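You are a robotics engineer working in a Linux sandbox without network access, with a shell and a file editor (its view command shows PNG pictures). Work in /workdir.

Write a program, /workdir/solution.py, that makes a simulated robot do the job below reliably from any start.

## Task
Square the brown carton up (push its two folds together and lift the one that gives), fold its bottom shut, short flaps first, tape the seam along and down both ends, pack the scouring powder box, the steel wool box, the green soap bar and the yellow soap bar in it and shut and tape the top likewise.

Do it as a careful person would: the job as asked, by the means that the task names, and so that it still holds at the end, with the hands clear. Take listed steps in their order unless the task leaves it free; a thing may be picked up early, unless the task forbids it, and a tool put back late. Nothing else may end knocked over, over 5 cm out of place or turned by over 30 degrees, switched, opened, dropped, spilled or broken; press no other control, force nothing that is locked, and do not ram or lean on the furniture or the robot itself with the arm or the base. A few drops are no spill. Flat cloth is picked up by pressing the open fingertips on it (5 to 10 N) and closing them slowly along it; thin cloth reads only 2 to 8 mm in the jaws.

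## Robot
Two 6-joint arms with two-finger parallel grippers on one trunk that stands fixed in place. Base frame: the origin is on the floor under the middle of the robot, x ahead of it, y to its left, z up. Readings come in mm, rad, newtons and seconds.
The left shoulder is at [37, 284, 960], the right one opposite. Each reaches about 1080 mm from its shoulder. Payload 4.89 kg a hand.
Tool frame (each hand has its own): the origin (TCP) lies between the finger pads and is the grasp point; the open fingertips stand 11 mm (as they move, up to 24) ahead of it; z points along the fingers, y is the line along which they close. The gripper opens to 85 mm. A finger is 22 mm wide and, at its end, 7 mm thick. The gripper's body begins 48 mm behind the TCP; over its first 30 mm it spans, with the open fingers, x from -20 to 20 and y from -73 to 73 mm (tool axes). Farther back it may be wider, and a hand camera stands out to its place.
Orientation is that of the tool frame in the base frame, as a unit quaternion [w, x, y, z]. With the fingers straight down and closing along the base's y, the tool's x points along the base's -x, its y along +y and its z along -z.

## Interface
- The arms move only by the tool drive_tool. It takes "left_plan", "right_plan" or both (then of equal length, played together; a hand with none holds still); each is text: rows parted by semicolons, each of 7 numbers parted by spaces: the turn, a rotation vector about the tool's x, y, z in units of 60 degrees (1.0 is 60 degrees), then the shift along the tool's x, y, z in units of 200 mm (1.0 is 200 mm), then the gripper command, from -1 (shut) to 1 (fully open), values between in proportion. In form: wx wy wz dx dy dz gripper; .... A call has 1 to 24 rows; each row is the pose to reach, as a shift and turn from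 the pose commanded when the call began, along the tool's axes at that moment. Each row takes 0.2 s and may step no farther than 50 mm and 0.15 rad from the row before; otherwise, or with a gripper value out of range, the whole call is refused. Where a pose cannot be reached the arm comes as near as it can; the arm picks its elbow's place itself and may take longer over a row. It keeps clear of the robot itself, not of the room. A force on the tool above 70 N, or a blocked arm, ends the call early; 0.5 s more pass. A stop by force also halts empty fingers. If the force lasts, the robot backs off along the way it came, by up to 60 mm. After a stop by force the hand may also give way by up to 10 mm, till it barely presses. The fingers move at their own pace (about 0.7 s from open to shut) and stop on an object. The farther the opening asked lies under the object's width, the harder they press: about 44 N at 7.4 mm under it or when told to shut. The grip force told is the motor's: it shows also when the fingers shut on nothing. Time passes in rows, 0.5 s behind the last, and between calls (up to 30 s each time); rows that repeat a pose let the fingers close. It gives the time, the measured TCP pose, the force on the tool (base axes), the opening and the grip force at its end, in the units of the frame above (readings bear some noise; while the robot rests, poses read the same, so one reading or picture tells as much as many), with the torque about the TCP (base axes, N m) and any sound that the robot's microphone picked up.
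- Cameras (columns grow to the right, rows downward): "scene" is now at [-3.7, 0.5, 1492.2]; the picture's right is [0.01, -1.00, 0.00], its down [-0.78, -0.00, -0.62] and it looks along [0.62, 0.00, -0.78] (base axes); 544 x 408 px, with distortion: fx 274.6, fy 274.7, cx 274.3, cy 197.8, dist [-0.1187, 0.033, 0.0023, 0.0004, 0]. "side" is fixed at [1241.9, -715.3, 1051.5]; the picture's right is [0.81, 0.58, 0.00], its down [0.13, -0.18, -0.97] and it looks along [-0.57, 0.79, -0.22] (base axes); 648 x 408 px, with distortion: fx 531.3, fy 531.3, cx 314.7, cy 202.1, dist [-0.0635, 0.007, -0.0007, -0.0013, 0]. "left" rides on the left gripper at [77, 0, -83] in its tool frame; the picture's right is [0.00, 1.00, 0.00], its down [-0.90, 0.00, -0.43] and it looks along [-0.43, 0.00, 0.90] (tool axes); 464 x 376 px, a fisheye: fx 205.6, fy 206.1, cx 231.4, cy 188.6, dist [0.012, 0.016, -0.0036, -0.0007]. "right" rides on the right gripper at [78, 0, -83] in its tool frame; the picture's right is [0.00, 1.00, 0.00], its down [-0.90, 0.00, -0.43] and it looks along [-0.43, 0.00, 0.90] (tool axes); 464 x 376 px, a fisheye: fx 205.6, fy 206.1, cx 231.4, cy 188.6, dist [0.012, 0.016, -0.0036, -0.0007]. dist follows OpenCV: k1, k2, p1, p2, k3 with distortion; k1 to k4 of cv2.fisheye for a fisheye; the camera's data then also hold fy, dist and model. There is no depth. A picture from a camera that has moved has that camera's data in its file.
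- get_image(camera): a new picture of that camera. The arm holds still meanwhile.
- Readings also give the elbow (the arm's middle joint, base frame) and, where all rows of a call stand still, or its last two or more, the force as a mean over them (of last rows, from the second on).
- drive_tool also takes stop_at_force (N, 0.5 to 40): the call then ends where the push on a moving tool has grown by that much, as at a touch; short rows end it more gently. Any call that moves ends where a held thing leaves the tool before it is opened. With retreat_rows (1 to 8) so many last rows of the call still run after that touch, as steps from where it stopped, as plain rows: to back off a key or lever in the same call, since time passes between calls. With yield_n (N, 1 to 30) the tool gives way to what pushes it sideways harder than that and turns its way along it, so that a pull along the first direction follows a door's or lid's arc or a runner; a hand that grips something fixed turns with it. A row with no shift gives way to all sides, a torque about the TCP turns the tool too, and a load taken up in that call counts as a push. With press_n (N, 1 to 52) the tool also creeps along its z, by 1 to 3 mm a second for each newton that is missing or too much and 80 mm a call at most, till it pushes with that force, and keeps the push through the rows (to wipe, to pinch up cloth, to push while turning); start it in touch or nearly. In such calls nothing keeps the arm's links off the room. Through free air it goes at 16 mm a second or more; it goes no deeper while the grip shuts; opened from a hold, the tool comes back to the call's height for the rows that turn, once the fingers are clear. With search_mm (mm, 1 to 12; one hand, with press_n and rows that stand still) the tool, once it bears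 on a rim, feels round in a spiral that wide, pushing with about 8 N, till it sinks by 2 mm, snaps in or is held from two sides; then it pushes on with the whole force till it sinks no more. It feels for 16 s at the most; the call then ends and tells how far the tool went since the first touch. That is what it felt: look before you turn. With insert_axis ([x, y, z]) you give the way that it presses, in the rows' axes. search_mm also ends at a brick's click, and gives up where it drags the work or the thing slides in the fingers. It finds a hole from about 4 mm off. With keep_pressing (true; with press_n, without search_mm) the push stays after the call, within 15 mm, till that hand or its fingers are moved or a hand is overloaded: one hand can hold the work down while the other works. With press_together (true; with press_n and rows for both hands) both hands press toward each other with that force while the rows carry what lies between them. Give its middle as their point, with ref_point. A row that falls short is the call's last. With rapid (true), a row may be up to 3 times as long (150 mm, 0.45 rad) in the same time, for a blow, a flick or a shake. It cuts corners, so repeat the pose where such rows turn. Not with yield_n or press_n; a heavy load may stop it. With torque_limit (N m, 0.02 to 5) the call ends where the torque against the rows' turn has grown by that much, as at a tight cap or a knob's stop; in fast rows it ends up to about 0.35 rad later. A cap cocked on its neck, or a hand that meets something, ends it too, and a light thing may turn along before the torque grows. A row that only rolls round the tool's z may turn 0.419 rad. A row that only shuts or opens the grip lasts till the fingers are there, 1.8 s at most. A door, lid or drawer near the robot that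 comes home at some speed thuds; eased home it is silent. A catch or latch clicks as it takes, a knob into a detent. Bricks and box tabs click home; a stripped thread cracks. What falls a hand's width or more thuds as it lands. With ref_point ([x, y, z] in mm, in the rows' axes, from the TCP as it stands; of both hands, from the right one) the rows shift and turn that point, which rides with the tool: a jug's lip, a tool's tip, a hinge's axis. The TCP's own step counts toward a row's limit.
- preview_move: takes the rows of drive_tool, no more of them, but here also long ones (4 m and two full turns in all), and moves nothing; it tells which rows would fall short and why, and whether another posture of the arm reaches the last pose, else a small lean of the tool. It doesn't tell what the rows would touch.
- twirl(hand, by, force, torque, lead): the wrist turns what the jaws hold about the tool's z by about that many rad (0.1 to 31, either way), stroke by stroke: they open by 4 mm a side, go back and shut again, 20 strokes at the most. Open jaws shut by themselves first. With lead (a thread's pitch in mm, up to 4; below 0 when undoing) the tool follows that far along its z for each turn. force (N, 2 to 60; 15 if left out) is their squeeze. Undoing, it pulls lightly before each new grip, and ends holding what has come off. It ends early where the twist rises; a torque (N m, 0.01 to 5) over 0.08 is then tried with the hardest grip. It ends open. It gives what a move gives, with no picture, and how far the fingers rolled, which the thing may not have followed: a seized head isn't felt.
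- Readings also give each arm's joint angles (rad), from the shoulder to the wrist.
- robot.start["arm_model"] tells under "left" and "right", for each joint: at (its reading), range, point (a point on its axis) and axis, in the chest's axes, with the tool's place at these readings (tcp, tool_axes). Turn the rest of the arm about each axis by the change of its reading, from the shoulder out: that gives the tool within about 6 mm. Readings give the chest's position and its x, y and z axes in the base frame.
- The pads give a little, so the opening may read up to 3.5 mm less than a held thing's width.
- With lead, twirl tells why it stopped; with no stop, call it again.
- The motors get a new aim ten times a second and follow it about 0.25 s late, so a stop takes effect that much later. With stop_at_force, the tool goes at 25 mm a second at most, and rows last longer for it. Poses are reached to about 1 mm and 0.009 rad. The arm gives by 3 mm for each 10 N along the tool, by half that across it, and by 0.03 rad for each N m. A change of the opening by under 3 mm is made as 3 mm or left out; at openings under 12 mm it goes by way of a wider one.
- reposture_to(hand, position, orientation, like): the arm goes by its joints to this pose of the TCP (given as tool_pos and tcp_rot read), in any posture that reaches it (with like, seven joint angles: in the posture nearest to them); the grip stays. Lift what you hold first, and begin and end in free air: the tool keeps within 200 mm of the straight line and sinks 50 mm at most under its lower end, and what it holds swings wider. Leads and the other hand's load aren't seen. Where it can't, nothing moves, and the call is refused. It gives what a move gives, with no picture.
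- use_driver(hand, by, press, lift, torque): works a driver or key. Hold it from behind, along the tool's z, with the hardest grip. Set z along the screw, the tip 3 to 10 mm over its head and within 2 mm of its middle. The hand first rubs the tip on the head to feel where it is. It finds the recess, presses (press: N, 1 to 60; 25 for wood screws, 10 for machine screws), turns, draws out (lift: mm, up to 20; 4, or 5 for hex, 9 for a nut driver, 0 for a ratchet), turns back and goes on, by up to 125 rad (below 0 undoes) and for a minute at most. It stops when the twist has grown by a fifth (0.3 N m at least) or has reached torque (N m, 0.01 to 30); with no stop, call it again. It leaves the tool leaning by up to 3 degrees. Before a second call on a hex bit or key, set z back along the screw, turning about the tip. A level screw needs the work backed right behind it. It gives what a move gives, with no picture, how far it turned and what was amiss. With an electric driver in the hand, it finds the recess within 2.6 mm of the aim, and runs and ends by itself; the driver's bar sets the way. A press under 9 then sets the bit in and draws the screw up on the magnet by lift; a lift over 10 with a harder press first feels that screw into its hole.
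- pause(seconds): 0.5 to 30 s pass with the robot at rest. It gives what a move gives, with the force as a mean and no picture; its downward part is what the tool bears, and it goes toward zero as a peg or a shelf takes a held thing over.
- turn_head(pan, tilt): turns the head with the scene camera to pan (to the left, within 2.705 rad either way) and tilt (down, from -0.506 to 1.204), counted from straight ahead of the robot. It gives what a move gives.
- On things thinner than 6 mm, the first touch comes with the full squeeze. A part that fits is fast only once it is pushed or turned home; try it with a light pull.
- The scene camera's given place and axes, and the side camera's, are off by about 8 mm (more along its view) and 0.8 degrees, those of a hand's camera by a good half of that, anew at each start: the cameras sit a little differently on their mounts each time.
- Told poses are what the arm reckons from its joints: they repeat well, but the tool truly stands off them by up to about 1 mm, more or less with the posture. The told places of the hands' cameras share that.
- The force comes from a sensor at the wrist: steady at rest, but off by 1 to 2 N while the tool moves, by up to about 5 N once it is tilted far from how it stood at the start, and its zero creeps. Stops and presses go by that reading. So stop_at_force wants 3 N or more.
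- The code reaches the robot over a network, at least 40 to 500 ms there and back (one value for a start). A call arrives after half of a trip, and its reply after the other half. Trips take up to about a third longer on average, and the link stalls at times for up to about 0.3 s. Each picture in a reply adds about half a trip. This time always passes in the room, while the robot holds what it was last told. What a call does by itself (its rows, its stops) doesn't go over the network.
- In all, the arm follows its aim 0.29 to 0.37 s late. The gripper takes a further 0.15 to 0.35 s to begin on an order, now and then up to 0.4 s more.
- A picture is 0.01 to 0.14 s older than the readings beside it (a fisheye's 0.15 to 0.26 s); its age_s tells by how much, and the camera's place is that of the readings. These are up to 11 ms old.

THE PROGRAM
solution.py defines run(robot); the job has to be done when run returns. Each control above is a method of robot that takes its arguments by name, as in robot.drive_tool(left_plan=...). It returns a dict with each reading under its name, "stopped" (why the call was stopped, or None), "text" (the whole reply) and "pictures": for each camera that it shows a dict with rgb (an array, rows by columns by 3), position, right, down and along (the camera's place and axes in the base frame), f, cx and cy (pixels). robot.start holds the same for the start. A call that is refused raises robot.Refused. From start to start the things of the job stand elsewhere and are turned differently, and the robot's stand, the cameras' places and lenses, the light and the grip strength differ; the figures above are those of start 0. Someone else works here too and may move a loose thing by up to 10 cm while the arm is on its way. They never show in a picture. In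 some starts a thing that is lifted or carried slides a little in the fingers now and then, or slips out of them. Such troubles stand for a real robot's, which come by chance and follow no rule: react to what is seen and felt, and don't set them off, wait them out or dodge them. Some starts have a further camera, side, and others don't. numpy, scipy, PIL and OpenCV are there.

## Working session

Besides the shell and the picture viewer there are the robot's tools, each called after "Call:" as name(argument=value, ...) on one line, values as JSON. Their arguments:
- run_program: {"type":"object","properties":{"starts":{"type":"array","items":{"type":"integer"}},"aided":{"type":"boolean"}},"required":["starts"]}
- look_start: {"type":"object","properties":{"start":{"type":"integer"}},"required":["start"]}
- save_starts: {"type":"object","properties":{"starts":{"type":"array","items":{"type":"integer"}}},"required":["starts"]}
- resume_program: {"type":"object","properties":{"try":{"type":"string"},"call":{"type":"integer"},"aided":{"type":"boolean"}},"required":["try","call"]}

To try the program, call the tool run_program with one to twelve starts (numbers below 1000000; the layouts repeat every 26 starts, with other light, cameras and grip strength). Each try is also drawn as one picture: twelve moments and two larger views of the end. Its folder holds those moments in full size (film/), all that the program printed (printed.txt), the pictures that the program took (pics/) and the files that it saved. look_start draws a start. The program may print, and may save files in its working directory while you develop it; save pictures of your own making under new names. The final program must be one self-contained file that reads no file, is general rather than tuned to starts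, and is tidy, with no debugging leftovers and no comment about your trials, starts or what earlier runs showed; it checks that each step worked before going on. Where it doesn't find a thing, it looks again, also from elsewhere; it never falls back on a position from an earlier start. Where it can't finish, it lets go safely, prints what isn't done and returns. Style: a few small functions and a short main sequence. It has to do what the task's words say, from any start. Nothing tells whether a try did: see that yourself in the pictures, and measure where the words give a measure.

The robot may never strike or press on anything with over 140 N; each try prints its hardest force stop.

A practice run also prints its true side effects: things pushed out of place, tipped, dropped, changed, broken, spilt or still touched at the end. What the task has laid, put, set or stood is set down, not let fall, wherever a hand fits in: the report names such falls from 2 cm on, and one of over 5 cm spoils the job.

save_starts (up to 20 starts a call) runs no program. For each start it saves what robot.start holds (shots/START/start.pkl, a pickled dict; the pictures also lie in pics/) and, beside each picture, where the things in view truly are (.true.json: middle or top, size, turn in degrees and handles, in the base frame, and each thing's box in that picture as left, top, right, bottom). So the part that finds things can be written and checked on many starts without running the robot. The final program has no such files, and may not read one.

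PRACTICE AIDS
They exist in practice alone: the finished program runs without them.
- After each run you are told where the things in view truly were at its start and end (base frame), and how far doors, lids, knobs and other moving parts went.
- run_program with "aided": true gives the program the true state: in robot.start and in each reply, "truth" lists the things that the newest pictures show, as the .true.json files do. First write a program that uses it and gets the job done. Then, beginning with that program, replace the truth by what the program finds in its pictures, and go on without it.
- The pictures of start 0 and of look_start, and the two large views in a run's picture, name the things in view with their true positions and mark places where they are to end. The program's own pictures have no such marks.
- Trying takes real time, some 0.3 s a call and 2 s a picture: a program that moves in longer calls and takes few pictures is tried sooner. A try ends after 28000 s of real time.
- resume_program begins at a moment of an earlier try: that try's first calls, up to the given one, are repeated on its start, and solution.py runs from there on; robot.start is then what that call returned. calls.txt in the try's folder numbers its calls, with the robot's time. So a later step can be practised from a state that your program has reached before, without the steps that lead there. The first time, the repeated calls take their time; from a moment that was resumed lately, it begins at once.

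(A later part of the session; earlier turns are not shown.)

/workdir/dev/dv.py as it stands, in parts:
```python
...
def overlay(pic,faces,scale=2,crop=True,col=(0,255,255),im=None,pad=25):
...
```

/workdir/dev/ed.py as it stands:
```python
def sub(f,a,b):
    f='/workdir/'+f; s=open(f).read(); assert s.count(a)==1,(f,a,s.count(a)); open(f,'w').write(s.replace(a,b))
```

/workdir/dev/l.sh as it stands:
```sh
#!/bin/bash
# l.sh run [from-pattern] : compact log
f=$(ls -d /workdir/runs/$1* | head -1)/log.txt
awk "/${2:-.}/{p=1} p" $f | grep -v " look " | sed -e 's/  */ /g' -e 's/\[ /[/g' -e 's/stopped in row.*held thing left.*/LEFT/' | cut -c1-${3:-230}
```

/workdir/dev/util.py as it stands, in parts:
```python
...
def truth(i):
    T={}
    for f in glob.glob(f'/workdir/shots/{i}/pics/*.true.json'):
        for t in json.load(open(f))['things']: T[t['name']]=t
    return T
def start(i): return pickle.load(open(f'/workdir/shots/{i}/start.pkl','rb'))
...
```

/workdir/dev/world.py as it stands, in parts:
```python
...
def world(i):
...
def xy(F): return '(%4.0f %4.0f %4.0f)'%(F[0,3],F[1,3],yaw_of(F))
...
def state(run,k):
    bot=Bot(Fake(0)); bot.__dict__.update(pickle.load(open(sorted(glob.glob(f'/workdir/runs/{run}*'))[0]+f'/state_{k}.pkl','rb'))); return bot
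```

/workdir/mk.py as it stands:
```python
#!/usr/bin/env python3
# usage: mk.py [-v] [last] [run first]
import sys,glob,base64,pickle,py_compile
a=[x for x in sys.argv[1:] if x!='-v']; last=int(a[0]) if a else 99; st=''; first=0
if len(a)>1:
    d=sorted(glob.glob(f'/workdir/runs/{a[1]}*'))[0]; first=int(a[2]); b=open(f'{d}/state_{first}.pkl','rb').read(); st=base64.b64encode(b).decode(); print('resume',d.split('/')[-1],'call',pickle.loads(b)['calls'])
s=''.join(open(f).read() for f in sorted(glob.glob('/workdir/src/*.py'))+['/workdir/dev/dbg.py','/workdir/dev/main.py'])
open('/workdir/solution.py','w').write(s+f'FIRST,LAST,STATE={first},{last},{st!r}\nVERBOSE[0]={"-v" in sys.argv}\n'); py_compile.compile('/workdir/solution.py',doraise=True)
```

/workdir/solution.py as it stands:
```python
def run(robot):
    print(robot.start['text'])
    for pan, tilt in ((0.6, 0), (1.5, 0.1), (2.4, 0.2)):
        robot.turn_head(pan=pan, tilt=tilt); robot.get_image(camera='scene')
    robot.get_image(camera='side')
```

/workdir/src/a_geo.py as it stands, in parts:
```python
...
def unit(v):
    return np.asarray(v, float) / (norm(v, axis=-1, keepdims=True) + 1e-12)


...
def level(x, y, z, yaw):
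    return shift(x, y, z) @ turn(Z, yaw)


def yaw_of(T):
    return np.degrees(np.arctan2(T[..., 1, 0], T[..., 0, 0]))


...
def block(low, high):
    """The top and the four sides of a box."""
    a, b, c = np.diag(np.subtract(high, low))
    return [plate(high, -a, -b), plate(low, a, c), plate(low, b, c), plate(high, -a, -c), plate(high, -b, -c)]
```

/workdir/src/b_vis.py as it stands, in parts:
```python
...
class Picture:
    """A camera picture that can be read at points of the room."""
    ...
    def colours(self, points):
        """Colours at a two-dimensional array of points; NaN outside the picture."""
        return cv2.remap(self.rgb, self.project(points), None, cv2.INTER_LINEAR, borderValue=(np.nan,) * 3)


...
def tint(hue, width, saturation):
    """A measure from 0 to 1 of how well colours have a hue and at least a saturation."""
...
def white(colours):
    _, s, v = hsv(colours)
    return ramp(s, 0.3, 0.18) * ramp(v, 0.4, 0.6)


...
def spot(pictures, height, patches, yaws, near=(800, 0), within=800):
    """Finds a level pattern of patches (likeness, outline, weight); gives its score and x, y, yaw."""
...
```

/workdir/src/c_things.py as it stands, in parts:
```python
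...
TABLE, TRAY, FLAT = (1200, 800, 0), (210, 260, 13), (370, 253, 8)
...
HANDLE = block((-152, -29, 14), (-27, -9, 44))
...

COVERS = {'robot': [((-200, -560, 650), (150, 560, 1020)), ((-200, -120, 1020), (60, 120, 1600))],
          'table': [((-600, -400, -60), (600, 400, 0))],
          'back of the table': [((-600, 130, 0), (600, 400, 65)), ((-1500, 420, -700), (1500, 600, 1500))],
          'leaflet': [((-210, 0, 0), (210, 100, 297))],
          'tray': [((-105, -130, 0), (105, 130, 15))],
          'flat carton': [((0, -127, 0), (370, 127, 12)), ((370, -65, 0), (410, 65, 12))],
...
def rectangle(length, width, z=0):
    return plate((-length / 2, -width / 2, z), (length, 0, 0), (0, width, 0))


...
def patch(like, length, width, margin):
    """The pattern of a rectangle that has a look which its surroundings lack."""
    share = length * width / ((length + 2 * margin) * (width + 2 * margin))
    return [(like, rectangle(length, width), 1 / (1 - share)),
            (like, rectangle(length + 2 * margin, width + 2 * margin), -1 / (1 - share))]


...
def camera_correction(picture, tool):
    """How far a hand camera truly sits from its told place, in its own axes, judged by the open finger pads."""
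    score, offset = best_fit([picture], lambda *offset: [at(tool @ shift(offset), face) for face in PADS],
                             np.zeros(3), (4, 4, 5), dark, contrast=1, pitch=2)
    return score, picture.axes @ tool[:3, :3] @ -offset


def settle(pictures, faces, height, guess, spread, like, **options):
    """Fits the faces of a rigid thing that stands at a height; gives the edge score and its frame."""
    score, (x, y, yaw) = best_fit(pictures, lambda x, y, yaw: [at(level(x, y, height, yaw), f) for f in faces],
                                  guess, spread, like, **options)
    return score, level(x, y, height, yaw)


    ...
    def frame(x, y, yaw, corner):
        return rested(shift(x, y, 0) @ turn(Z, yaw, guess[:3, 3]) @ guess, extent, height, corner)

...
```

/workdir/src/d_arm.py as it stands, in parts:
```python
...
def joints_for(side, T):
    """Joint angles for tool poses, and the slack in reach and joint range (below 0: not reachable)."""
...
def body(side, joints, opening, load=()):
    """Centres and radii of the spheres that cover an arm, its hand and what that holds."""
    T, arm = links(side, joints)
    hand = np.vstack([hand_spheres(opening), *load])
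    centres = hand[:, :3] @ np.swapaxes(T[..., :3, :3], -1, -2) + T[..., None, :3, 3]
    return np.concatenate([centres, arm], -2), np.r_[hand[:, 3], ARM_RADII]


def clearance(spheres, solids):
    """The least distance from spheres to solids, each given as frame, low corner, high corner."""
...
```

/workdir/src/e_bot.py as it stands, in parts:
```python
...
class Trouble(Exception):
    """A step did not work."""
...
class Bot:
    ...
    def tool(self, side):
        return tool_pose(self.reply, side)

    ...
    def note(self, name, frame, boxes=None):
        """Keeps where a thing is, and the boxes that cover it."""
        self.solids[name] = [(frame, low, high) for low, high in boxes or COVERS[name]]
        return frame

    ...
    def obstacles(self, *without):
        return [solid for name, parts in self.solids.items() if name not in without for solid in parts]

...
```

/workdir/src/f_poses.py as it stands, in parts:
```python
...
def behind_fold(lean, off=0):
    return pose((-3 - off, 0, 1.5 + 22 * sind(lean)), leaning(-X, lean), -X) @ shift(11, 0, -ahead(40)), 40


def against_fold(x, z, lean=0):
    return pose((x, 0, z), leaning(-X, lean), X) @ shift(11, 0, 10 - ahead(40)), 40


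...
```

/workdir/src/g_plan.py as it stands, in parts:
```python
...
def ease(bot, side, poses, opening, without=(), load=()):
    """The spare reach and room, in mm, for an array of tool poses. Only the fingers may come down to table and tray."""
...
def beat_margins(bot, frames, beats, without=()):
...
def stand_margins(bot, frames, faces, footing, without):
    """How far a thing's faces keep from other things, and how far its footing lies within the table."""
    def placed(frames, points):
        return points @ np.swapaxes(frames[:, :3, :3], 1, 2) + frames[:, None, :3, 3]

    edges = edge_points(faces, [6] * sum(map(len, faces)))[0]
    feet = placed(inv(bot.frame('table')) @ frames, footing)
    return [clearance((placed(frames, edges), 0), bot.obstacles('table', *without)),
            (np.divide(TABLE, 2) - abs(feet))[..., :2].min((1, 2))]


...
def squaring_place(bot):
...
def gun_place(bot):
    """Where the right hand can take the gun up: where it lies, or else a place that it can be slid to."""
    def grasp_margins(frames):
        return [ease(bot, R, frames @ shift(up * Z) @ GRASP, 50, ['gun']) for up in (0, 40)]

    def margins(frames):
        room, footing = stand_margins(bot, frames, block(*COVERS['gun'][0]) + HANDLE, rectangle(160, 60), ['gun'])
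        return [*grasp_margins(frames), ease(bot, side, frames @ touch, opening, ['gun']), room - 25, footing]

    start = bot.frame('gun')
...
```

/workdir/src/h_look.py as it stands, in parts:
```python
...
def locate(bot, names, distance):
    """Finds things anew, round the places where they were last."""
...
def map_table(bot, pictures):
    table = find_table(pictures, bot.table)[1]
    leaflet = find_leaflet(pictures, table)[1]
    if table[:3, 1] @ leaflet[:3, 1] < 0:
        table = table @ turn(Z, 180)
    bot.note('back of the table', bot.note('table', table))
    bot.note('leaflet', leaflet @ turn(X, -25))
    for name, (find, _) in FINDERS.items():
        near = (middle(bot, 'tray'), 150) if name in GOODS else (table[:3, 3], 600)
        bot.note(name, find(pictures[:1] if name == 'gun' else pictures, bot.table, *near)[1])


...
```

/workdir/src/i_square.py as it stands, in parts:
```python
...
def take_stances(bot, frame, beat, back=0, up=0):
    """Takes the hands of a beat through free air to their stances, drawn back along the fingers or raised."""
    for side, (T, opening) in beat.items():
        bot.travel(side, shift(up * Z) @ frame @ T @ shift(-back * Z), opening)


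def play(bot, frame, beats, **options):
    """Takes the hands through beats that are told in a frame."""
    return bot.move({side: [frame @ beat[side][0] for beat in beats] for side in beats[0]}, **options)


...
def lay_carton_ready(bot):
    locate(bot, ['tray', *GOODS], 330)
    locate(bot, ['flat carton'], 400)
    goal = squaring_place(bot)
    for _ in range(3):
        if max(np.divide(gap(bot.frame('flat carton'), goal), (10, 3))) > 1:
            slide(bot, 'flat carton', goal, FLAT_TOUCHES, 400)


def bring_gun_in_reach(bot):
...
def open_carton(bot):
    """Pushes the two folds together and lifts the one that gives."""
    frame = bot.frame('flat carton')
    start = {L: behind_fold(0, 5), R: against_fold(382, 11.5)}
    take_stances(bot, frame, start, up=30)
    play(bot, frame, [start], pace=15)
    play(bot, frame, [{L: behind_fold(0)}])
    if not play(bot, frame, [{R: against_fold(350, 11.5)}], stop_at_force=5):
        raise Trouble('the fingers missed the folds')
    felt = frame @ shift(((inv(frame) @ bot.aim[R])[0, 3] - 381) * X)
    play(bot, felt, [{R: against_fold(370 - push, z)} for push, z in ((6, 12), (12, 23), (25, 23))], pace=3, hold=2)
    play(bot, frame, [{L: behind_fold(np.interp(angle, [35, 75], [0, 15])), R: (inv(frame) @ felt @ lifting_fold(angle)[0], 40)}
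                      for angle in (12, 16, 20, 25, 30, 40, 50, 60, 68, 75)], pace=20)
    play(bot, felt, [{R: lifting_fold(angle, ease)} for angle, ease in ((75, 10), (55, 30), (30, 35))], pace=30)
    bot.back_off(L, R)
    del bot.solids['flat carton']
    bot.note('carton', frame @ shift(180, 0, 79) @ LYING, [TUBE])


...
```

View /workdir/tmp/a.png

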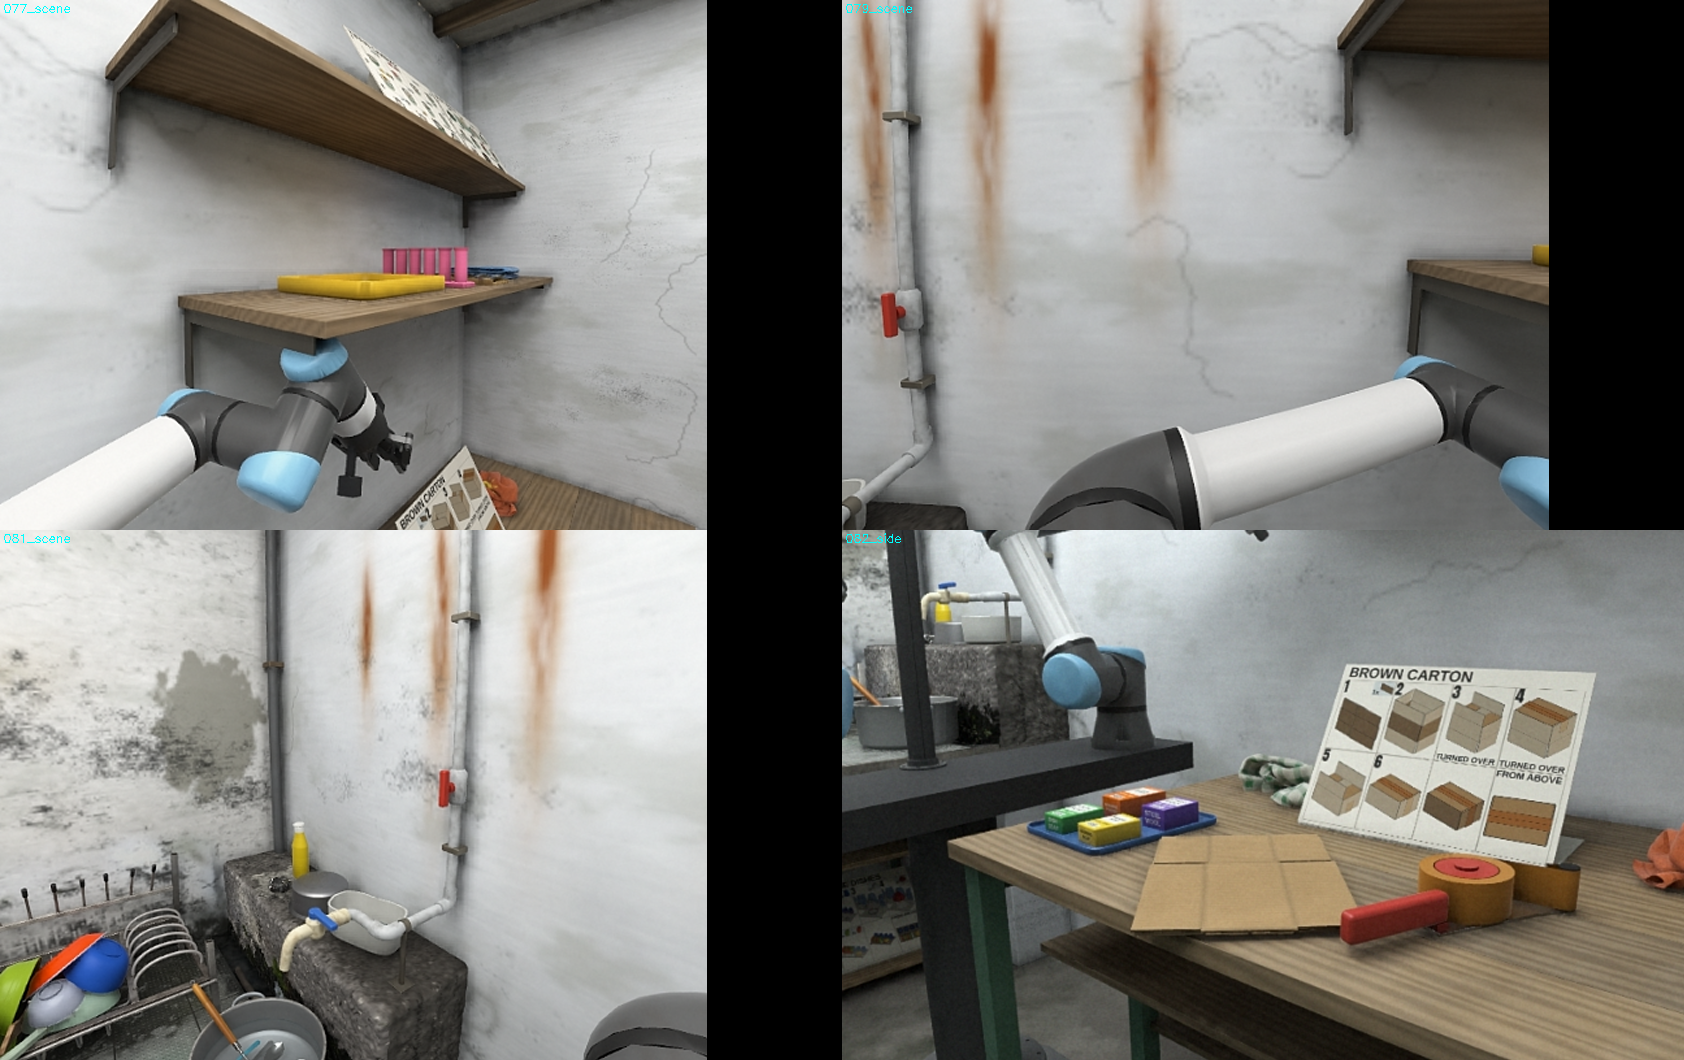

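```bash
cd /workdir && cat > tmp/t.py <<'E'
exec(open('/workdir/dev/world.py').read())
bot=state('039',1); tb=bot.frame('table'); print(xy(tb), bot.table)
def ray(f,u,v):
    d=json.load(open(f'runs/040_start0/pics/{f}.json')); K=np.array([[d['f'],0,d['cx']],[0,d['fy'],d['cy']],[0,0,1]])
    n=cv2.undistortPoints(np.array([[[u,v]]],float),K,np.array(d['dist']))[0,0]
    return np.array(d['position']),unit(n[0]*np.array(d['right'])+n[1]*np.array(d['down'])+np.array(d['along']))
def tri(a,b):
    A=sum(np.eye(3)-np.outer(d,d) for o,d in (a,b)); return np.linalg.solve(A,sum((np.eye(3)-np.outer(d,d))@o for o,d in (a,b)))
p=tri(ray('077_scene',179/1.3,296/1.3),ray('079_scene',(1409-842)/1.3,260/1.3)); print('back corner',p,at(inv(tb),p))
for z in (1430,1450,1470):
  for n,(u,v) in dict(back=(179,296),front=(325,321),far=(552,278)).items():
    o,d=ray('077_scene',u/1.3,v/1.3); p=o+d*(z-o[2])/d[2]; print(z,n,p.round(),at(inv(tb),p).round())
c,r=body(L,np.array([-.197,-.499,1.969,2.136,1.433,.061]),85)
for i in np.argsort(-(c[:,2]+r))[:4]: print(i,at(inv(tb),c[i]).round(),r[i])
for i in range(26):
    b,w=world(i); s=start(i); out=[]
    for side in (L,R):
        for T in (tool(s,side),PARKED[side]):
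            c,r=body(side,joints_for(side,T)[0],85); out.append('%4.0f'%clearance((c,r),[(w['table'],(-500,150,640),(1000,600,1500))]))
    print(i,xy(w['table']),out,[s[k+'_tool_pos'] for k in (L,R)])
E
python3 tmp/t.py
```

```text
( 866  196   -5) 737.8537335861078
back corner [ 326.63  663.72 1508.72] [-576.93  420.6   770.87]
1430 back [ 711. 1372. 1430.] [-253. 1159.  692.]
1430 front [ 641.  586. 1430.] [-257.  370.  692.]
1430 far [2825.  294. 1430.] [1943.  262.  692.]
1450 back [ 616. 1197. 1450.] [-333.  976.  712.]
1450 front [ 555.  516. 1450.] [-337.  292.  712.]
1450 far [2447.  263. 1450.] [1570.  198.  712.]
1470 back [ 521. 1021. 1470.] [-414.  793.  732.]
1470 front [ 469.  445. 1470.] [-416.  215.  732.]
1470 far [2070.  231. 1470.] [1197.  135.  732.]
15 [-538.  100.  707.] 50.0
31 [-572.   88.  663.] 45.0
14 [-504.  102.  664.] 43.0
28 [-646.  217.  635.] 50.0
0 ( 875  194   -5) ['  22', '  48', ' 625', ' 617'] [[520.3, 207.8, 1058.1], [674.0, -348.2, 995.0]]
1 (1087 -101  -41) [' 159', ' 389', ' 579', ' 795'] [[710.2, 220.7, 980.3], [654.1, -341.3, 995.3]]
2 ( 890  190   -0) ['  46', '  47', ' 487', ' 583'] [[617.0, 227.9, 977.9], [528.0, -188.7, 1042.9]]
3 ( 986 -141  -46) [' 247', ' 335', ' 553', ' 721'] [[525.7, 194.7, 969.0], [603.9, -385.5, 1018.4]]
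4 ( 908  105   -5) ['  43', '  78', ' 561', ' 567'] [[544.0, 133.5, 1030.6], [667.0, -396.9, 1044.0]]
5 ( 832  190   -2) ['  60', '  31', ' 489', ' 562'] [[541.2, 258.7, 985.3], [583.6, -178.1, 1010.5]]
6 ( 926  164   -5) ['  31', '  92', ' 613', ' 625'] [[638.6, 264.7, 1038.7], [646.0, -320.5, 977.8]]
7 ( 840  170   -2) ['  -4', '  37', ' 577', ' 556'] [[610.7, 203.9, 1079.6], [629.2, -319.2, 1051.4]]
8 ( 827  335    5) ['  36', '  30', ' 600', ' 627'] [[572.0, 437.9, 999.5], [582.8, -179.6, 1018.9]]
9 (1022 -336  -86) [' 560', ' 728', ' 556', ' 711'] [[532.0, 176.8, 1065.4], [566.3, -293.7, 1053.7]]
10 ( 967 -334  -89) [' 559', ' 702', ' 493', ' 655'] [[509.4, 233.3, 1047.8], [588.5, -333.2, 1006.9]]
11 ( 879  257   -1) ['  12', '  42', ' 516', ' 633'] [[516.5, 300.9, 1075.4], [540.1, -149.1, 1040.5]]
12 ( 856  350    6) ['  67', '  42', ' 568', ' 646'] [[547.7, 368.5, 981.1], [542.4, -141.3, 1012.4]]
13 ( 837  250    2) ['  -5', '  20', ' 534', ' 578'] [[615.6, 228.0, 1052.0], [526.1, -195.1, 1064.7]]
14 ( 834  125   -4) ['   7', '  32', ' 556', ' 528'] [[548.8, 229.4, 1064.6], [571.8, -309.6, 1051.9]]
15 ( 854  367    6) ['  53', '  49', ' 649', ' 656'] [[542.9, 429.9, 1013.2], [700.9, -200.3, 989.5]]
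16 ( 960  -61  -38) ['  90', ' 256', ' 484', ' 734'] [[647.0, 169.3, 1022.1], [631.6, -284.1, 1039.9]]
17 ( 839  249    3) ['  65', '  31', ' 581', ' 571'] [[537.8, 359.0, 984.5], [699.8, -289.9, 1033.9]]
18 (1055 -327  -87) [' 595', ' 767', ' 522', ' 743'] [[540.4, 149.4, 1071.2], [645.1, -311.5, 1005.7]]
19 (1049 -285  -86) [' 456', ' 736', ' 571', ' 741'] [[666.4, 196.0, 1020.0], [580.5, -299.1, 1065.7]]
20 (1050 -350  -86) [' 460', ' 759', ' 591', ' 739'] [[674.0, 225.5, 1020.9], [557.6, -230.6, 1032.2]]
21 ( 876  108   -4) ['  28', '  47', ' 529', ' 544'] [[545.4, 128.9, 1021.7], [558.1, -293.1, 1041.9]]
22 ( 968 -114  -45) [' 101', ' 317', ' 489', ' 728'] [[691.8, 264.8, 1001.7], [560.0, -246.6, 1057.4]]
23 ( 815  214    4) ['   0', '  23', ' 555', ' 524'] [[623.3, 203.7, 1018.7], [647.5, -345.8, 1029.6]]
24 (1012  -88  -40) [' 149', ' 315', ' 532', ' 754'] [[688.8, 205.2, 977.0], [596.4, -288.5, 1006.1]]
25 (1072 -347  -85) [' 504', ' 762', ' 490', ' 761'] [[627.0, 195.4, 1045.8], [703.5, -396.3, 985.5]]
```

```bash
cd /workdir
cat > tmp/e.py <<'E'
import sys; sys.path.insert(0,'/workdir/dev')
from ed import sub
sub('src/c_things.py',"""COVERS = {'robot': [((-200, -560, 650), (150, 560, 1020)), ((-200, -120, 1020), (60, 120, 1600))],
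          'table': [((-600, -400, -60), (600, 400, 0))],
          'back of the table': [((-600, 130, 0), (600, 400, 65)), ((-1500, 420, -700), (1500, 600, 1500))],
""","""COVERS = {'robot': [((-200, -560, 650), (170, 560, 800)), ((-10, -490, 800), (130, 490, 1020)),
                    ((-110, -45, 800), (10, 45, 1420)), ((-150, -100, 1450), (60, 100, 1650))],
          'table': [((-600, -400, -60), (600, 400, 0))],
          'clutter, wall and shelf': [((-600, 130, 0), (600, 400, 65)), ((-1500, 400, -700), (1500, 600, 1500)),
                                      ((-600, 60, 715), (900, 420, 1500))],
""")
sub('src/h_look.py',"bot.note('back of the table', ","bot.note('clutter, wall and shelf', ")
sub('src/g_plan.py',"""    return [clearance((placed(frames, edges), 0), bot.obstacles('table', *without)),
            (np.divide(TABLE, 2) - abs(feet))[..., :2].min((1, 2))]
""","""    pillars = [(frame, low - 100 * Z, high + 100 * Z) for frame, low, high in bot.obstacles('table', *without)]
    return [clearance((placed(frames, edges), 0), pillars), (np.divide(TABLE, 2) - abs(feet))[..., :2].min((1, 2))]
""")
sub('src/g_plan.py',"""        return [*grasp_margins(frames), ease(bot, side, frames @ touch, opening, ['gun']), room - 25, footing]
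""","""        return [*(np.maximum(margin, margin / 4) for margin in grasp_margins(frames)),
                ease(bot, side, frames @ touch, opening, ['gun']), room - 25, footing]
""")
sub('src/i_square.py','''    frame = bot.frame('flat carton')
    start = {L: behind_fold(0, 5), R: against_fold(382, 11.5)}
    take_stances(bot, frame, start, up=30)
    play(bot, frame, [start], pace=15)
''','''    locate(bot, ['flat carton'], 400)
    frame = bot.frame('flat carton')
    start = {L: behind_fold(0, 5), R: against_fold(382, 11.5)}
    take_stances(bot, frame, start, up=22)
    if play(bot, frame, [start], stop_at_force=6):
        raise Trouble('the fingers did not come down beside the folds')
''')
E
python3 tmp/e.py; cat > tmp/t.py <<'E'
exec(open('/workdir/dev/world.py').read())
for i in (0,1,2,4,5,6,7,8,11,12,13,14,15,17,21,23):
    bot,w=world(i); t=time.time()
    F=squaring_place(bot); m=np.min(beat_margins(bot,F[None],SQUARING,['flat carton'])); bot.note('flat carton',F)
    G=gun_place(bot)
    room=stand_margins(bot,G[None],block(*COVERS['gun'][0])+HANDLE,rectangle(160,60),['gun'])
    print(i,xy(w['flat']),xy(F),'%.0f'%m,'gun',xy(bot.frame('gun')),xy(G),'room %.0f foot %.0f'%(room[0][0],room[1][0]),'grasp %.0f'%ease(bot,R,(G@GRASP)[None],50,['gun'])[0],'%.1fs'%(time.time()-t))
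E
python3 tmp/t.py
```

```text
Traceback (most recent call last):
  File "/workdir/tmp/t.py", line 3, in <module>
    bot,w=world(i); t=time.time()
          ~~~~~^^^
  File "<string>", line 11, in world
  File "/workdir/src/e_bot.py", line 97, in note
    self.solids[name] = [(frame, low, high) for low, high in boxes or COVERS[name]]
                                                                      ~~~~~~^^^^^^
KeyError: 'back of the table'
```

```bash
cd /workdir && sed -i "s/'back of the table'/'clutter, wall and shelf'/" dev/world.py && python3 tmp/t.py
```

```text
0 ( 620   40  -21) ( 652   98  -58) 10 gun (1032   25   63) (1004  -73   65) room 23 foot 59 grasp 8 1.2s
1 ( 704  -85  -42) ( 834  -51 -106) 6 gun (1152 -357   38) (1076 -435   11) room 78 foot 60 grasp 48 1.2s
2 ( 581   34    1) ( 658   99  -54) 9 gun (1078   39   86) (1033  -97   55) room 21 foot 31 grasp 3 1.2s
4 ( 645  -14  -30) ( 668    9  -66) 7 gun (1110  -70   90) (1003  -45   58) room 35 foot 173 grasp 19 1.2s
5 ( 577   48   -9) ( 626   84  -49) 10 gun (1021   27   84) (1019  -84   59) room 23 foot 47 grasp 6 1.2s
6 ( 600  -22   -1) ( 693   91  -60) 9 gun (1106    3   83) (1038 -132   53) room 20 foot 31 grasp 6 1.2s
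7 ( 583  -44   -6) ( 639   72  -56) 10 gun (1020    6   89) (1007 -107   63) room 28 foot 45 grasp 13 1.2s
8 ( 600  114   -8) ( 636  186  -53) 11 gun (1068  193   97) (1006   47   69) room 26 foot 13 grasp -36 1.1s
11 ( 609   64    2) ( 684  141  -60) 11 gun (1098   89  105) (1030  -38   66) room 25 foot 22 grasp -27 1.1s
12 ( 575  163   -9) ( 635  192  -52) 11 gun (1066  208   98) (1005   62   71) room 23 foot 14 grasp -44 1.1s
13 ( 582   -5   18) ( 624  127  -48) 10 gun (1032   91   91) (1023  -24   62) room 26 foot 35 grasp -17 1.1s
14 ( 576  -88   28) ( 611   54  -51) 9 gun (1047  -74   79) (1033 -150   47) room 43 foot 57 grasp 28 1.2s
15 ( 599  154  -15) ( 653  203  -56) 11 gun (1090  196  112) (1011   70   70) room 19 foot 2 grasp -49 1.1s
17 ( 570   86   -6) ( 647  128  -52) 11 gun (1051  109   98) (1021  -30   67) room 26 foot 26 grasp -22 1.2s
21 ( 603 -147   14) ( 669   96  -51) 8 gun (1100  -64   78) (1058 -196   37) room 39 foot 35 grasp 26 1.2s
23 ( 561  -57   14) ( 622  118  -50) 10 gun (1027   77  113) (1007  -47   61) room 22 foot 43 grasp 4 1.2s
```

```bash
cd /workdir && ./mk.py
```

```text
(no output)
```

Call:
run_program(starts=[0], aided=true)

```text
start 0: the program ran to its end; ended at 224 s after 92 calls; force stops 0; side effects: none; picture: runs/041_start0/film.png
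truly, at the start (base frame, mm): brown carton middle [721.0, -1.0, 740.0], turned -21.0 degrees; scouring powder box middle [392.0, 129.0, 761.0], turned -12.0 degrees; brown carton inside top [705.0, -42.0, 816.0], turned -21.0 degrees; steel wool box middle [490.0, 111.0, 760.0], turned -8.0 degrees; green soap bar middle [368.0, 8.0, 757.0], turned -9.0 degrees; yellow soap bar middle [467.0, -11.0, 757.0], turned -14.0 degrees; brown carton back bottom flap middle [829.0, -137.0, 749.0], turned to 0.0 degrees (shut 90.0, open 0.0); blue tray middle [429.0, 59.0, 744.0], turned -11.0 degrees; brown carton front bottom flap middle [689.0, -84.0, 740.0], turned to 0.0 degrees (shut 90.0, open 0.0); brown carton right bottom flap middle [863.0, -146.0, 742.0], turned to -0.0 degrees (shut 90.0, open 0.0); brown carton left bottom flap middle [658.0, -67.0, 746.0], turned to 0.0 degrees (shut 90.0, open 0.0); checked towel middle [518.0, 438.0, 763.0], its own corners [[431.0, 485.0, 739.0], [526.0, 427.0, 739.0], [617.0, 388.0, 739.0], [498.0, 525.0, 739.0]], 23% lying open; brown carton left top flap middle [719.0, 91.0, 746.0], turned to 0.0 degrees (shut 90.0, open 0.0); brown carton left wall middle [688.0, 12.0, 746.0], turned to 2.0 degrees (shut 90.0, open 0.0); brown carton front top flap middle [753.0, 82.0, 740.0], turned to 0.0 degrees (shut 90.0, open 0.0); brown carton back wall middle [861.0, -55.0, 749.0], turned to 178.0 degrees (shut 90.0, open 0.0)
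truly, at the end (base frame, mm): scouring powder box middle [392.0, 129.0, 761.0], turned -12.0 degrees; brown carton inside top [699.0, -8.0, 816.0], turned -62.0 degrees; steel wool box middle [490.0, 111.0, 760.0], turned -8.0 degrees; green soap bar middle [368.0, 8.0, 757.0], turned -9.0 degrees; yellow soap bar middle [467.0, -11.0, 757.0], turned -14.0 degrees; carton leaflet middle [864.0, 337.0, 870.0], turned -3.0 degrees; brown carton left wall middle [720.0, 45.0, 757.0], turned to 10.2 degrees (shut 90.0, open 0.0); brown carton left top flap middle [795.0, 86.0, 757.0], turned to 0.0 degrees (shut 90.0, open 0.0)
truly, parts that move: brown carton back bottom flap turns from 90 (shut) to 0 (open) degrees: 0 at the start, 0 to 0.1 on the way, 0.1 at the end; brown carton front bottom flap turns from 90 (shut) to 0 (open) degrees: 0 at the start, 0 to 0.8 on the way, -0 at the end; brown carton right bottom flap turns from 90 (shut) to 0 (open) degrees: -0 at the start, -0 to -0 on the way, -0 at the end; brown carton left bottom flap turns from 90 (shut) to 0 (open) degrees: 0 at the start, 0 to 0.9 on the way, 0.7 at the end; brown carton left top flap turns from 90 (shut) to 0 (open) degrees: 0 at the start, 0 to 0 on the way, 0 at the end; brown carton left wall turns from 90 (shut) to 0 (open) degrees: 2 at the start, 2 to 78.3 on the way, 10.2 at the end; brown carton front top flap turns from 90 (shut) to 0 (open) degrees: 0 at the start, 0 to 1.3 on the way, 0.7 at the end; brown carton back wall turns from 90 (shut) to 0 (open) degrees: 178 at the start, 101.8 to 178 on the way, 169.8 at the end
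FAILED step 5 turn its bottom up call 92 the carton is not to be seen locate_carton(bot)
```

```bash
cd /workdir && dev/l.sh 041 "STEP 0" 200
```

```text
#1 t=1 | l3 [521 207 1090] F[-0.4 0.7 -0.1] w85 | r3 [674 -349 1090] F[0.2 -0.2 -0.3] w85 
#2 t=3 | l5 [440 330 1090] F[-0.5 1.4 0.2] w85 | r5 [470 -420 1089] F[0. 0. 0.4] w85 
 find tray 0.67 (426 61 168.9) e(-3 2 -0.1)
 find flat carton 0.78 (618 41 -21.5) e(-1 2 -0.5)
 find gun 0.81 (1032 25 62.8) 
 find scouring powder box 0.37 (394 133 77.7) e(1 4 -0.3)
 find steel wool box 0.54 (491 111 83.0) e(1 0 1.0)
 find green soap bar 0.52 (369 12 82.2) e(0 4 1.2)
 find yellow soap bar 0.48 (466 -11 78.5) e(-1 0 2.5)
#9 t=16 | l14 [391 -127 805] F[0.6 1.5 0.3] w20 
#10 t=19 | l2 [391 -127 764] F[-0.2 0.9 1.5] w20 touch 
#11 t=20 | l2 [391 -127 823] F[0.7 1. 0.3] w20 
#12 t=23 | l14 [438 330 1090] F[0.6 0.7 0.3] w20 
 find tray 0.72 (427 61 168.7) e(-3 2 -0.3)
 find flat carton 0.78 (620 41 -21.7) e(1 3 -0.7)
 find gun 0.81 (1033 24 62.6) 
 find scouring powder box 0.37 (394 134 78.3) e(1 6 0.3)
 find steel wool box 0.55 (492 111 83.5) e(2 0 1.5)
 find green soap bar 0.53 (369 11 83.2) e(0 3 2.2)
 find yellow soap bar 0.48 (467 -11 77.8) e(0 -0 1.8)
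STEP 1 lay the flat carton ready call 12 t=23
#13 t=32 | l7 [392 94 979] F[-0.2 1. -0.6] w85 
 find tray 0.79 (429 59 168.8) e(-0 -0 -0.2)
 find scouring powder box 0.49 (394 129 77.2) e(2 0 -0.8)
 find steel wool box 0.78 (492 110 81.8) e(2 -1 -0.2)
 find green soap bar 0.49 (369 3 81.4) e(2 -5 0.4)
 find yellow soap bar 0.43 (467 -18 77.1) e(2 -7 1.1)
#15 t=37 | r11 [725 -63 1042] F[-0.3 -0.1 0. ] w85 
 find flat carton 0.76 (621 39 -21.4) e(2 1 -0.4)
#17 t=42 | r17 [826 -42 777] F[-0.1 -0.1 0. ] w85 
#18 t=44 | r1 [826 -42 761] F[-0.1 -0.5 1. ] w85 touch 
#19 t=45 | r1 [826 -42 760] F[-2.6 -1.7 8.9] w86 
#20 t=47 | r9 [772 -88 760] F[2.8 1.7 8.1] w86 
#21 t=48 | r1 [769 -89 776] F[-0.4 -0.3 -0.1] w85 LEFT
#22 t=49 | r1 [770 -90 776] F[-0.4 -0.1 0. ] w85 
#23 t=52 | r13 [725 -65 1042] F[0. -0.2 -0.2] w85 
 find flat carton 0.77 (629 69 -44.0) e(3 0 0.0)
#25 t=56 | r15 [790 -86 779] F[0.2 0.4 -0.1] w85 
#26 t=58 | r1 [790 -86 763] F[-0.6 1. 1.5] w85 touch 
#27 t=59 | r1 [790 -86 762] F[-2.7 -0.1 9. ] w86 
#28 t=61 | r5 [773 -92 762] F[3.3 1. 6.7] w86 
#29 t=62 | r1 [771 -93 777] F[-0.1 0.1 -0.6] w85 LEFT
#30 t=62 | r1 [771 -91 778] F[0. 0.1 -0.2] w85 
#31 t=66 | r13 [695 -94 1042] F[-0.2 -0.1 -0.2] w85 
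 find flat carton 0.73 (652 96 -56.3) e(2 0 -0.3)
STEP 2 draw the tape gun nearer call 32 t=66
#33 t=69 | r10 [471 -420 1090] F[-0.1 0.1 0.2] w85 
#34 t=72 | l14 [967 116 950] F[-0.5 1.3 0.4] w85 
 find gun 0.73 (1047 29 61.9) e(3 4 0.9)
#36 t=75 | l4 [1019 69 830] F[0.5 1.7 -0.1] w44 
#37 t=77 | l1 [1019 69 815] F[0.8 0.5 0.8] w44 touch 
#38 t=78 | l1 [1019 69 815] F[-1.3 1.1 8.3] w45 
#39 t=80 | l9 [977 -39 814] F[0.5 4.8 7.3] w45 
#40 t=81 | l1 [976 -40 830] F[-0.4 1.1 0.3] w44 
#41 t=83 | l5 [982 120 950] F[0.4 2. -0.2] w85 
 find gun 0.64 (1007 -74 66.1) e(2 5 0.1)
STEP 3 open the carton call 42 t=83
#43 t=87 | r10 [687 -93 1042] F[-0.1 -0.2 -0.2] w85 
 find flat carton 0.76 (653 96 -56.4) 
#45 t=90 | l9 [642 114 784] F[-0.2 0.8 0.1] w40 
#46 t=93 | r13 [870 -232 783] F[-0.2 -0.4 -0.3] w40 
#47 t=94 | l1 [643 113 762] F[-0.3 1.1 1. ] w40 | r1 [871 -232 761] F[-0.3 -0.4 0.4] w40 
#48 t=95 | l1 [645 110 762] F[-0.2 1. 0.5] w40 
#49 t=97 | r1 [860 -218 761] F[-0.1 -0.6 0. ] w40 touch 
#50 t=101 | l- [641 119 762] F[-16.7 25.9 6.3] w40 | r15 [854 -208 775] F[17.9 -29.1 0.8] w41 
#51 t=104 | l14 [642 113 763] F[-1.3 2.8 -2. ] w40 | r14 [797 -120 901] F[0.7 -4. 4.6] w41 
#52 t=106 | r7 [865 -223 837] F[-0.7 -0.5 0.6] w40 
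#53 t=108 | l2 [634 125 821] F[-0.2 0.8 -0.2] w40 | r2 [860 -215 896] F[-0.3 -0.9 -0.1] w40 
STEP 4 square the carton up call 53 t=108
#54 t=112 | l8 [690 -11 1114] F[-0.6 1. -0.6] w85 
#55 t=118 | l11 [440 329 1090] F[-0.2 0.9 -0.6] w85 
#56 t=121 | r14 [600 -135 1070] F[-0.2 -0.2 0. ] w85 
 carton 0.71 [751.7 -49.2 768.1] corner 22.2 23.7 e [0.7 3.8 -3.7] 
 carton 0.72 [751.6 -49.3 768.3] corner 22.4 23.7 e [0.6 3.7 -3.5] 
#59 t=125 | r8 [471 -420 1090] F[-0.4 -0.3 0.1] w85 
#60 t=132 | l16 [589 -71 802] F[-0.1 0.9 -0.6] w40 
#61 t=137 | r18 [867 -225 806] F[-0.5 -0.3 -0.2] w40 
#62 t=137 | l1 [612 -56 773] F[-0.2 0.9 0.2] w40 
#63 t=139 | l1 [612 -56 762] F[0.3 0.3 0.7] w40 touch 
#64 t=140 | l1 [612 -57 761] F[-0.6 3.6 11.6] w40 
#65 t=144 | l- [612 -57 761] F[-0.8 2.6 12. ] w40 | r16 [726 -11 858] F[-0.3 -0.7 -0.2] w40 
#66 t=146 | l- [612 -57 761] F[-0.6 1.1 12.6] w40 | r7 [807 -132 891] F[-0.4 -0.3 -0.4] w40 
#67 t=150 | l- [612 -57 761] F[-1. 1.6 12.2] w40 | r16 [726 -10 859] F[-0.2 -0.4 -0.2] w40 
#68 t=152 | l- [612 -57 761] F[-1.5 2.2 12.6] w40 | r7 [806 -132 891] F[0. -0.5 -0.2] w40 
#69 t=153 | l2 [579 -78 800] F[-0.3 0.6 -0.1] w40 | r2 [807 -132 950] F[-0.3 -0.6 -1.2] w40 
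#70 t=159 | l11 [606 79 1097] F[0.7 0.7 -0.3] w85 
#71 t=162 | r13 [568 -84 1070] F[-0.2 -0.1 0.1] w85 
 carton 0.47 [735.4 16.5 816.6] corner 96.7 10.2 e [-37.6 68.5 61.6] 
 carton 0.47 [735.7 15.7 816.6] corner 96.8 10.2 e [-37.3 67.7 61.6] 
STEP 5 turn its bottom up call 73 t=162
#74 t=183 | l10 [649 151 862] F[0.2 2.5 0.1] w40 
#75 t=189 | r15 [804 -131 861] F[-0.7 1.1 0.6] w40 
#76 t=191 | l7 [662 126 862] F[-0.3 1.9 -0.5] w40 | r7 [791 -107 860] F[-0.3 1.1 -0.4] w40 
#77 t=196 | l19 [768 111 890] F[-1.8 -0.5 0.1] w40 | r19 [765 -156 883] F[-0.5 1.4 0.1] w40 
#78 t=197 | l4 [768 111 879] F[-1.2 0.3 -0.4] w40 | r4 [765 -156 872] F[-0.6 0.9 -0.2] w40 
#79 t=198 | l4 [768 139 879] F[-1.8 -0.3 0.1] w40 | r4 [765 -183 872] F[-0.1 0.7 -0.2] w40 
#80 t=204 | l11 [616 51 1144] F[0.6 1.4 -0.3] w85 
#81 t=209 | r11 [573 -109 1118] F[0.1 0. -0.1] w85 
 carton 0.26 [741.4 -6.9 864.7] corner 90.3 10.2 e [-31.6 45.1 109.7] 
 carton 0.35 [796. 74.4 864.7] corner 88.2 10.2 e [23. 126.4 109.7] 
#84 t=213 | r8 [470 -418 1090] F[-0.4 0.4 0.4] w85 
#85 t=214 | l3 [502 35 1164] F[0.4 1.5 0.5] w85 
#86 t=218 | r10 [706 -142 1220] F[0. 0.1 -0.1] w85 
 carton 0.26 [736. -16.5 864.7] corner 89.0 None e None 
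 carton 0.33 [673.1 58.6 864.7] corner 87.7 None e None 
#89 t=222 | l7 [674 214 1155] F[-1. 0.5 0.2] w85 
#90 t=224 | r5 [607 22 1221] F[-0.4 -1.2 0.1] w85 
 carton 0.23 [730.3 -23.7 864.7] corner 92.3 10.2 e None 
 carton 0.31 [768.7 51.1 864.7] corner 90.5 10.2 e None 
FAILED step 5 turn its bottom up call 92 the carton is not to be seen locate_carton(bot)
```

```bash
cd /workdir && cat > tmp/t.py <<'E'
exec(open('/workdir/dev/world.py').read())
bot=state('041',2)
r=pickle.load(open('runs/041_start0/look_014_left.pkl','rb')); p=Picture(r['pictures']['left'],bot.corrections[L])
T={t['name']:t for t in r['truth']}
faces=[]
for n,(c,s) in GOODS.items():
    print(n,T[n]); faces+=[at(level(*T[n]['centre'][:2],bot.table+4,T[n]['yaw']+90),f) for f in box(s)]
a=overlay(p,faces,4); 
from PIL import Image; Image.fromarray(a).save('tmp/a.png')
E
python3 tmp/t.py
```

```text
scouring powder box {'name': 'scouring powder box', 'centre': [392.0, 129.0, 761.0], 'size': [55.0, 100.0, 38.0], 'yaw': -12.0, 'tilt': 0, 'foot_top_z': [742.0, 780.0]}
steel wool box {'name': 'steel wool box', 'centre': [490.0, 111.0, 760.0], 'size': [55.0, 80.0, 36.0], 'yaw': -8.0, 'tilt': 0, 'foot_top_z': [742.0, 778.0]}
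green soap bar {'name': 'green soap bar', 'centre': [368.0, 8.0, 757.0], 'size': [52.0, 85.0, 30.0], 'yaw': -9.0, 'tilt': 0, 'foot_top_z': [742.0, 772.0]}
yellow soap bar {'name': 'yellow soap bar', 'centre': [467.0, -11.0, 757.0], 'size': [52.0, 85.0, 30.0], 'yaw': -14.0, 'tilt': 0, 'foot_top_z': [742.0, 772.0]}
```

View /workdir/tmp/a.png

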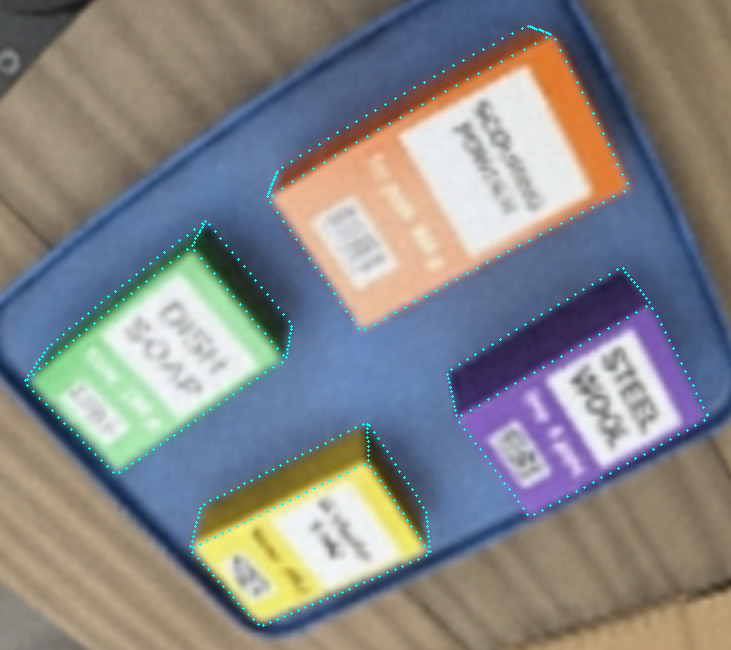

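```bash
cd /workdir && cat > tmp/t.py <<'E'
exec(open('/workdir/dev/world.py').read())
cases=[]
for i in range(26):
    s=start(i); p=Picture(s['pictures']['left']); T=truth(i)
    sc,cor=camera_correction(p,tool(s,L)); p=Picture(s['pictures']['left'],cor)
    cases.append((i,p,T))
bot=state('041',2)
r=pickle.load(open('runs/041_start0/look_014_left.pkl','rb')); cases.append((41,Picture(r['pictures']['left'],bot.corrections[L]),{t['name']:t for t in r['truth']}))
pickle.dump([(i,p.data,p.eye,T) for i,p,T in cases],open('tmp/goodcases.pkl','wb'))
E
python3 tmp/t.py; cat > tmp/t.py <<'E'
exec(open('/workdir/dev/world.py').read())
HUES={'scouring powder box':(22,9,.55),'steel wool box':(268,22,.33),'green soap bar':(135,25,.33),'yellow soap bar':(54,10,.42)}
def fg(name,pictures,height,near,within,k,con):
    h,w,s=HUES[name]; size=GOODS[name][1]; colour=tint(h,w,s*k); pale=tint(h,w,s/2)
    def wrapper(c): return np.maximum(pale(c),white(c))
    pattern = [(colour, rectangle(*size), 2), *patch(wrapper, *size[:2], 12)]
    s0, guess = spot(pictures, height + TRAY_FLOOR + size[2], pattern, range(0, 180, 10), near, within)
    return s0,*settle(pictures, box(size), height + TRAY_FLOOR, guess, (8, 8, 8), wrapper, contrast=con, pitch=4)
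for k,con in ((1,.3),(.8,.3),(.8,.7)):
  E=[]
  for i,d,eye,T in pickle.load(open('tmp/goodcases.pkl','rb')):
    p=Picture(d); p.eye=eye
    for n,(c,s) in GOODS.items():
        t=T[n]; F=level(*t['centre'][:2],t['foot_top_z'][0],t['yaw']+90)
        if not np.isfinite(p.colours(at(F,np.vstack(box(s)))[None])).all(): continue
        s0,sc,G=fg(n,[p],F[2,3]-4,np.array(T['blue tray']['centre']),200,k,con); D=inv(F)@G
        E.append((s0,sc,D[0,3],D[1,3],(yaw_of(D)+90)%180-90))
        if norm(D[:2,3])>5 or abs(E[-1][4])>4: print('  ',i,n,np.round(E[-1],2))
  E=np.array(E); print(k,con,len(E),'min',E.min(0)[:2],'med abs',np.median(abs(E),0),'p90',np.percentile(abs(E),90,0))
E
python3 tmp/t.py
```

```text
   5 green soap bar [ 1.33  0.73 -8.25 -1.3  -1.28]
   6 steel wool box [ 1.15  0.46 -8.59  2.94 -1.8 ]
   6 green soap bar [ 1.47  0.5   8.75  1.84 -4.08]
   6 yellow soap bar [  1.09   0.69 -10.08   4.26  -0.08]
   7 green soap bar [ 1.49  0.66 -0.96 -1.26 -4.99]
   8 scouring powder box [ 0.95  0.59 -4.88 -4.85  1.69]
   8 yellow soap bar [ 1.27  0.72 -4.64 -2.23 -0.36]Traceback (most recent call last):
  File "/workdir/tmp/t.py", line 16, in <module>
    s0,sc,G=fg(n,[p],F[2,3]-4,np.array(T['blue tray']['centre']),200,k,con); D=inv(F)@G
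                                       ~^^^^^^^^^^^^^
KeyError: 'blue tray'
```

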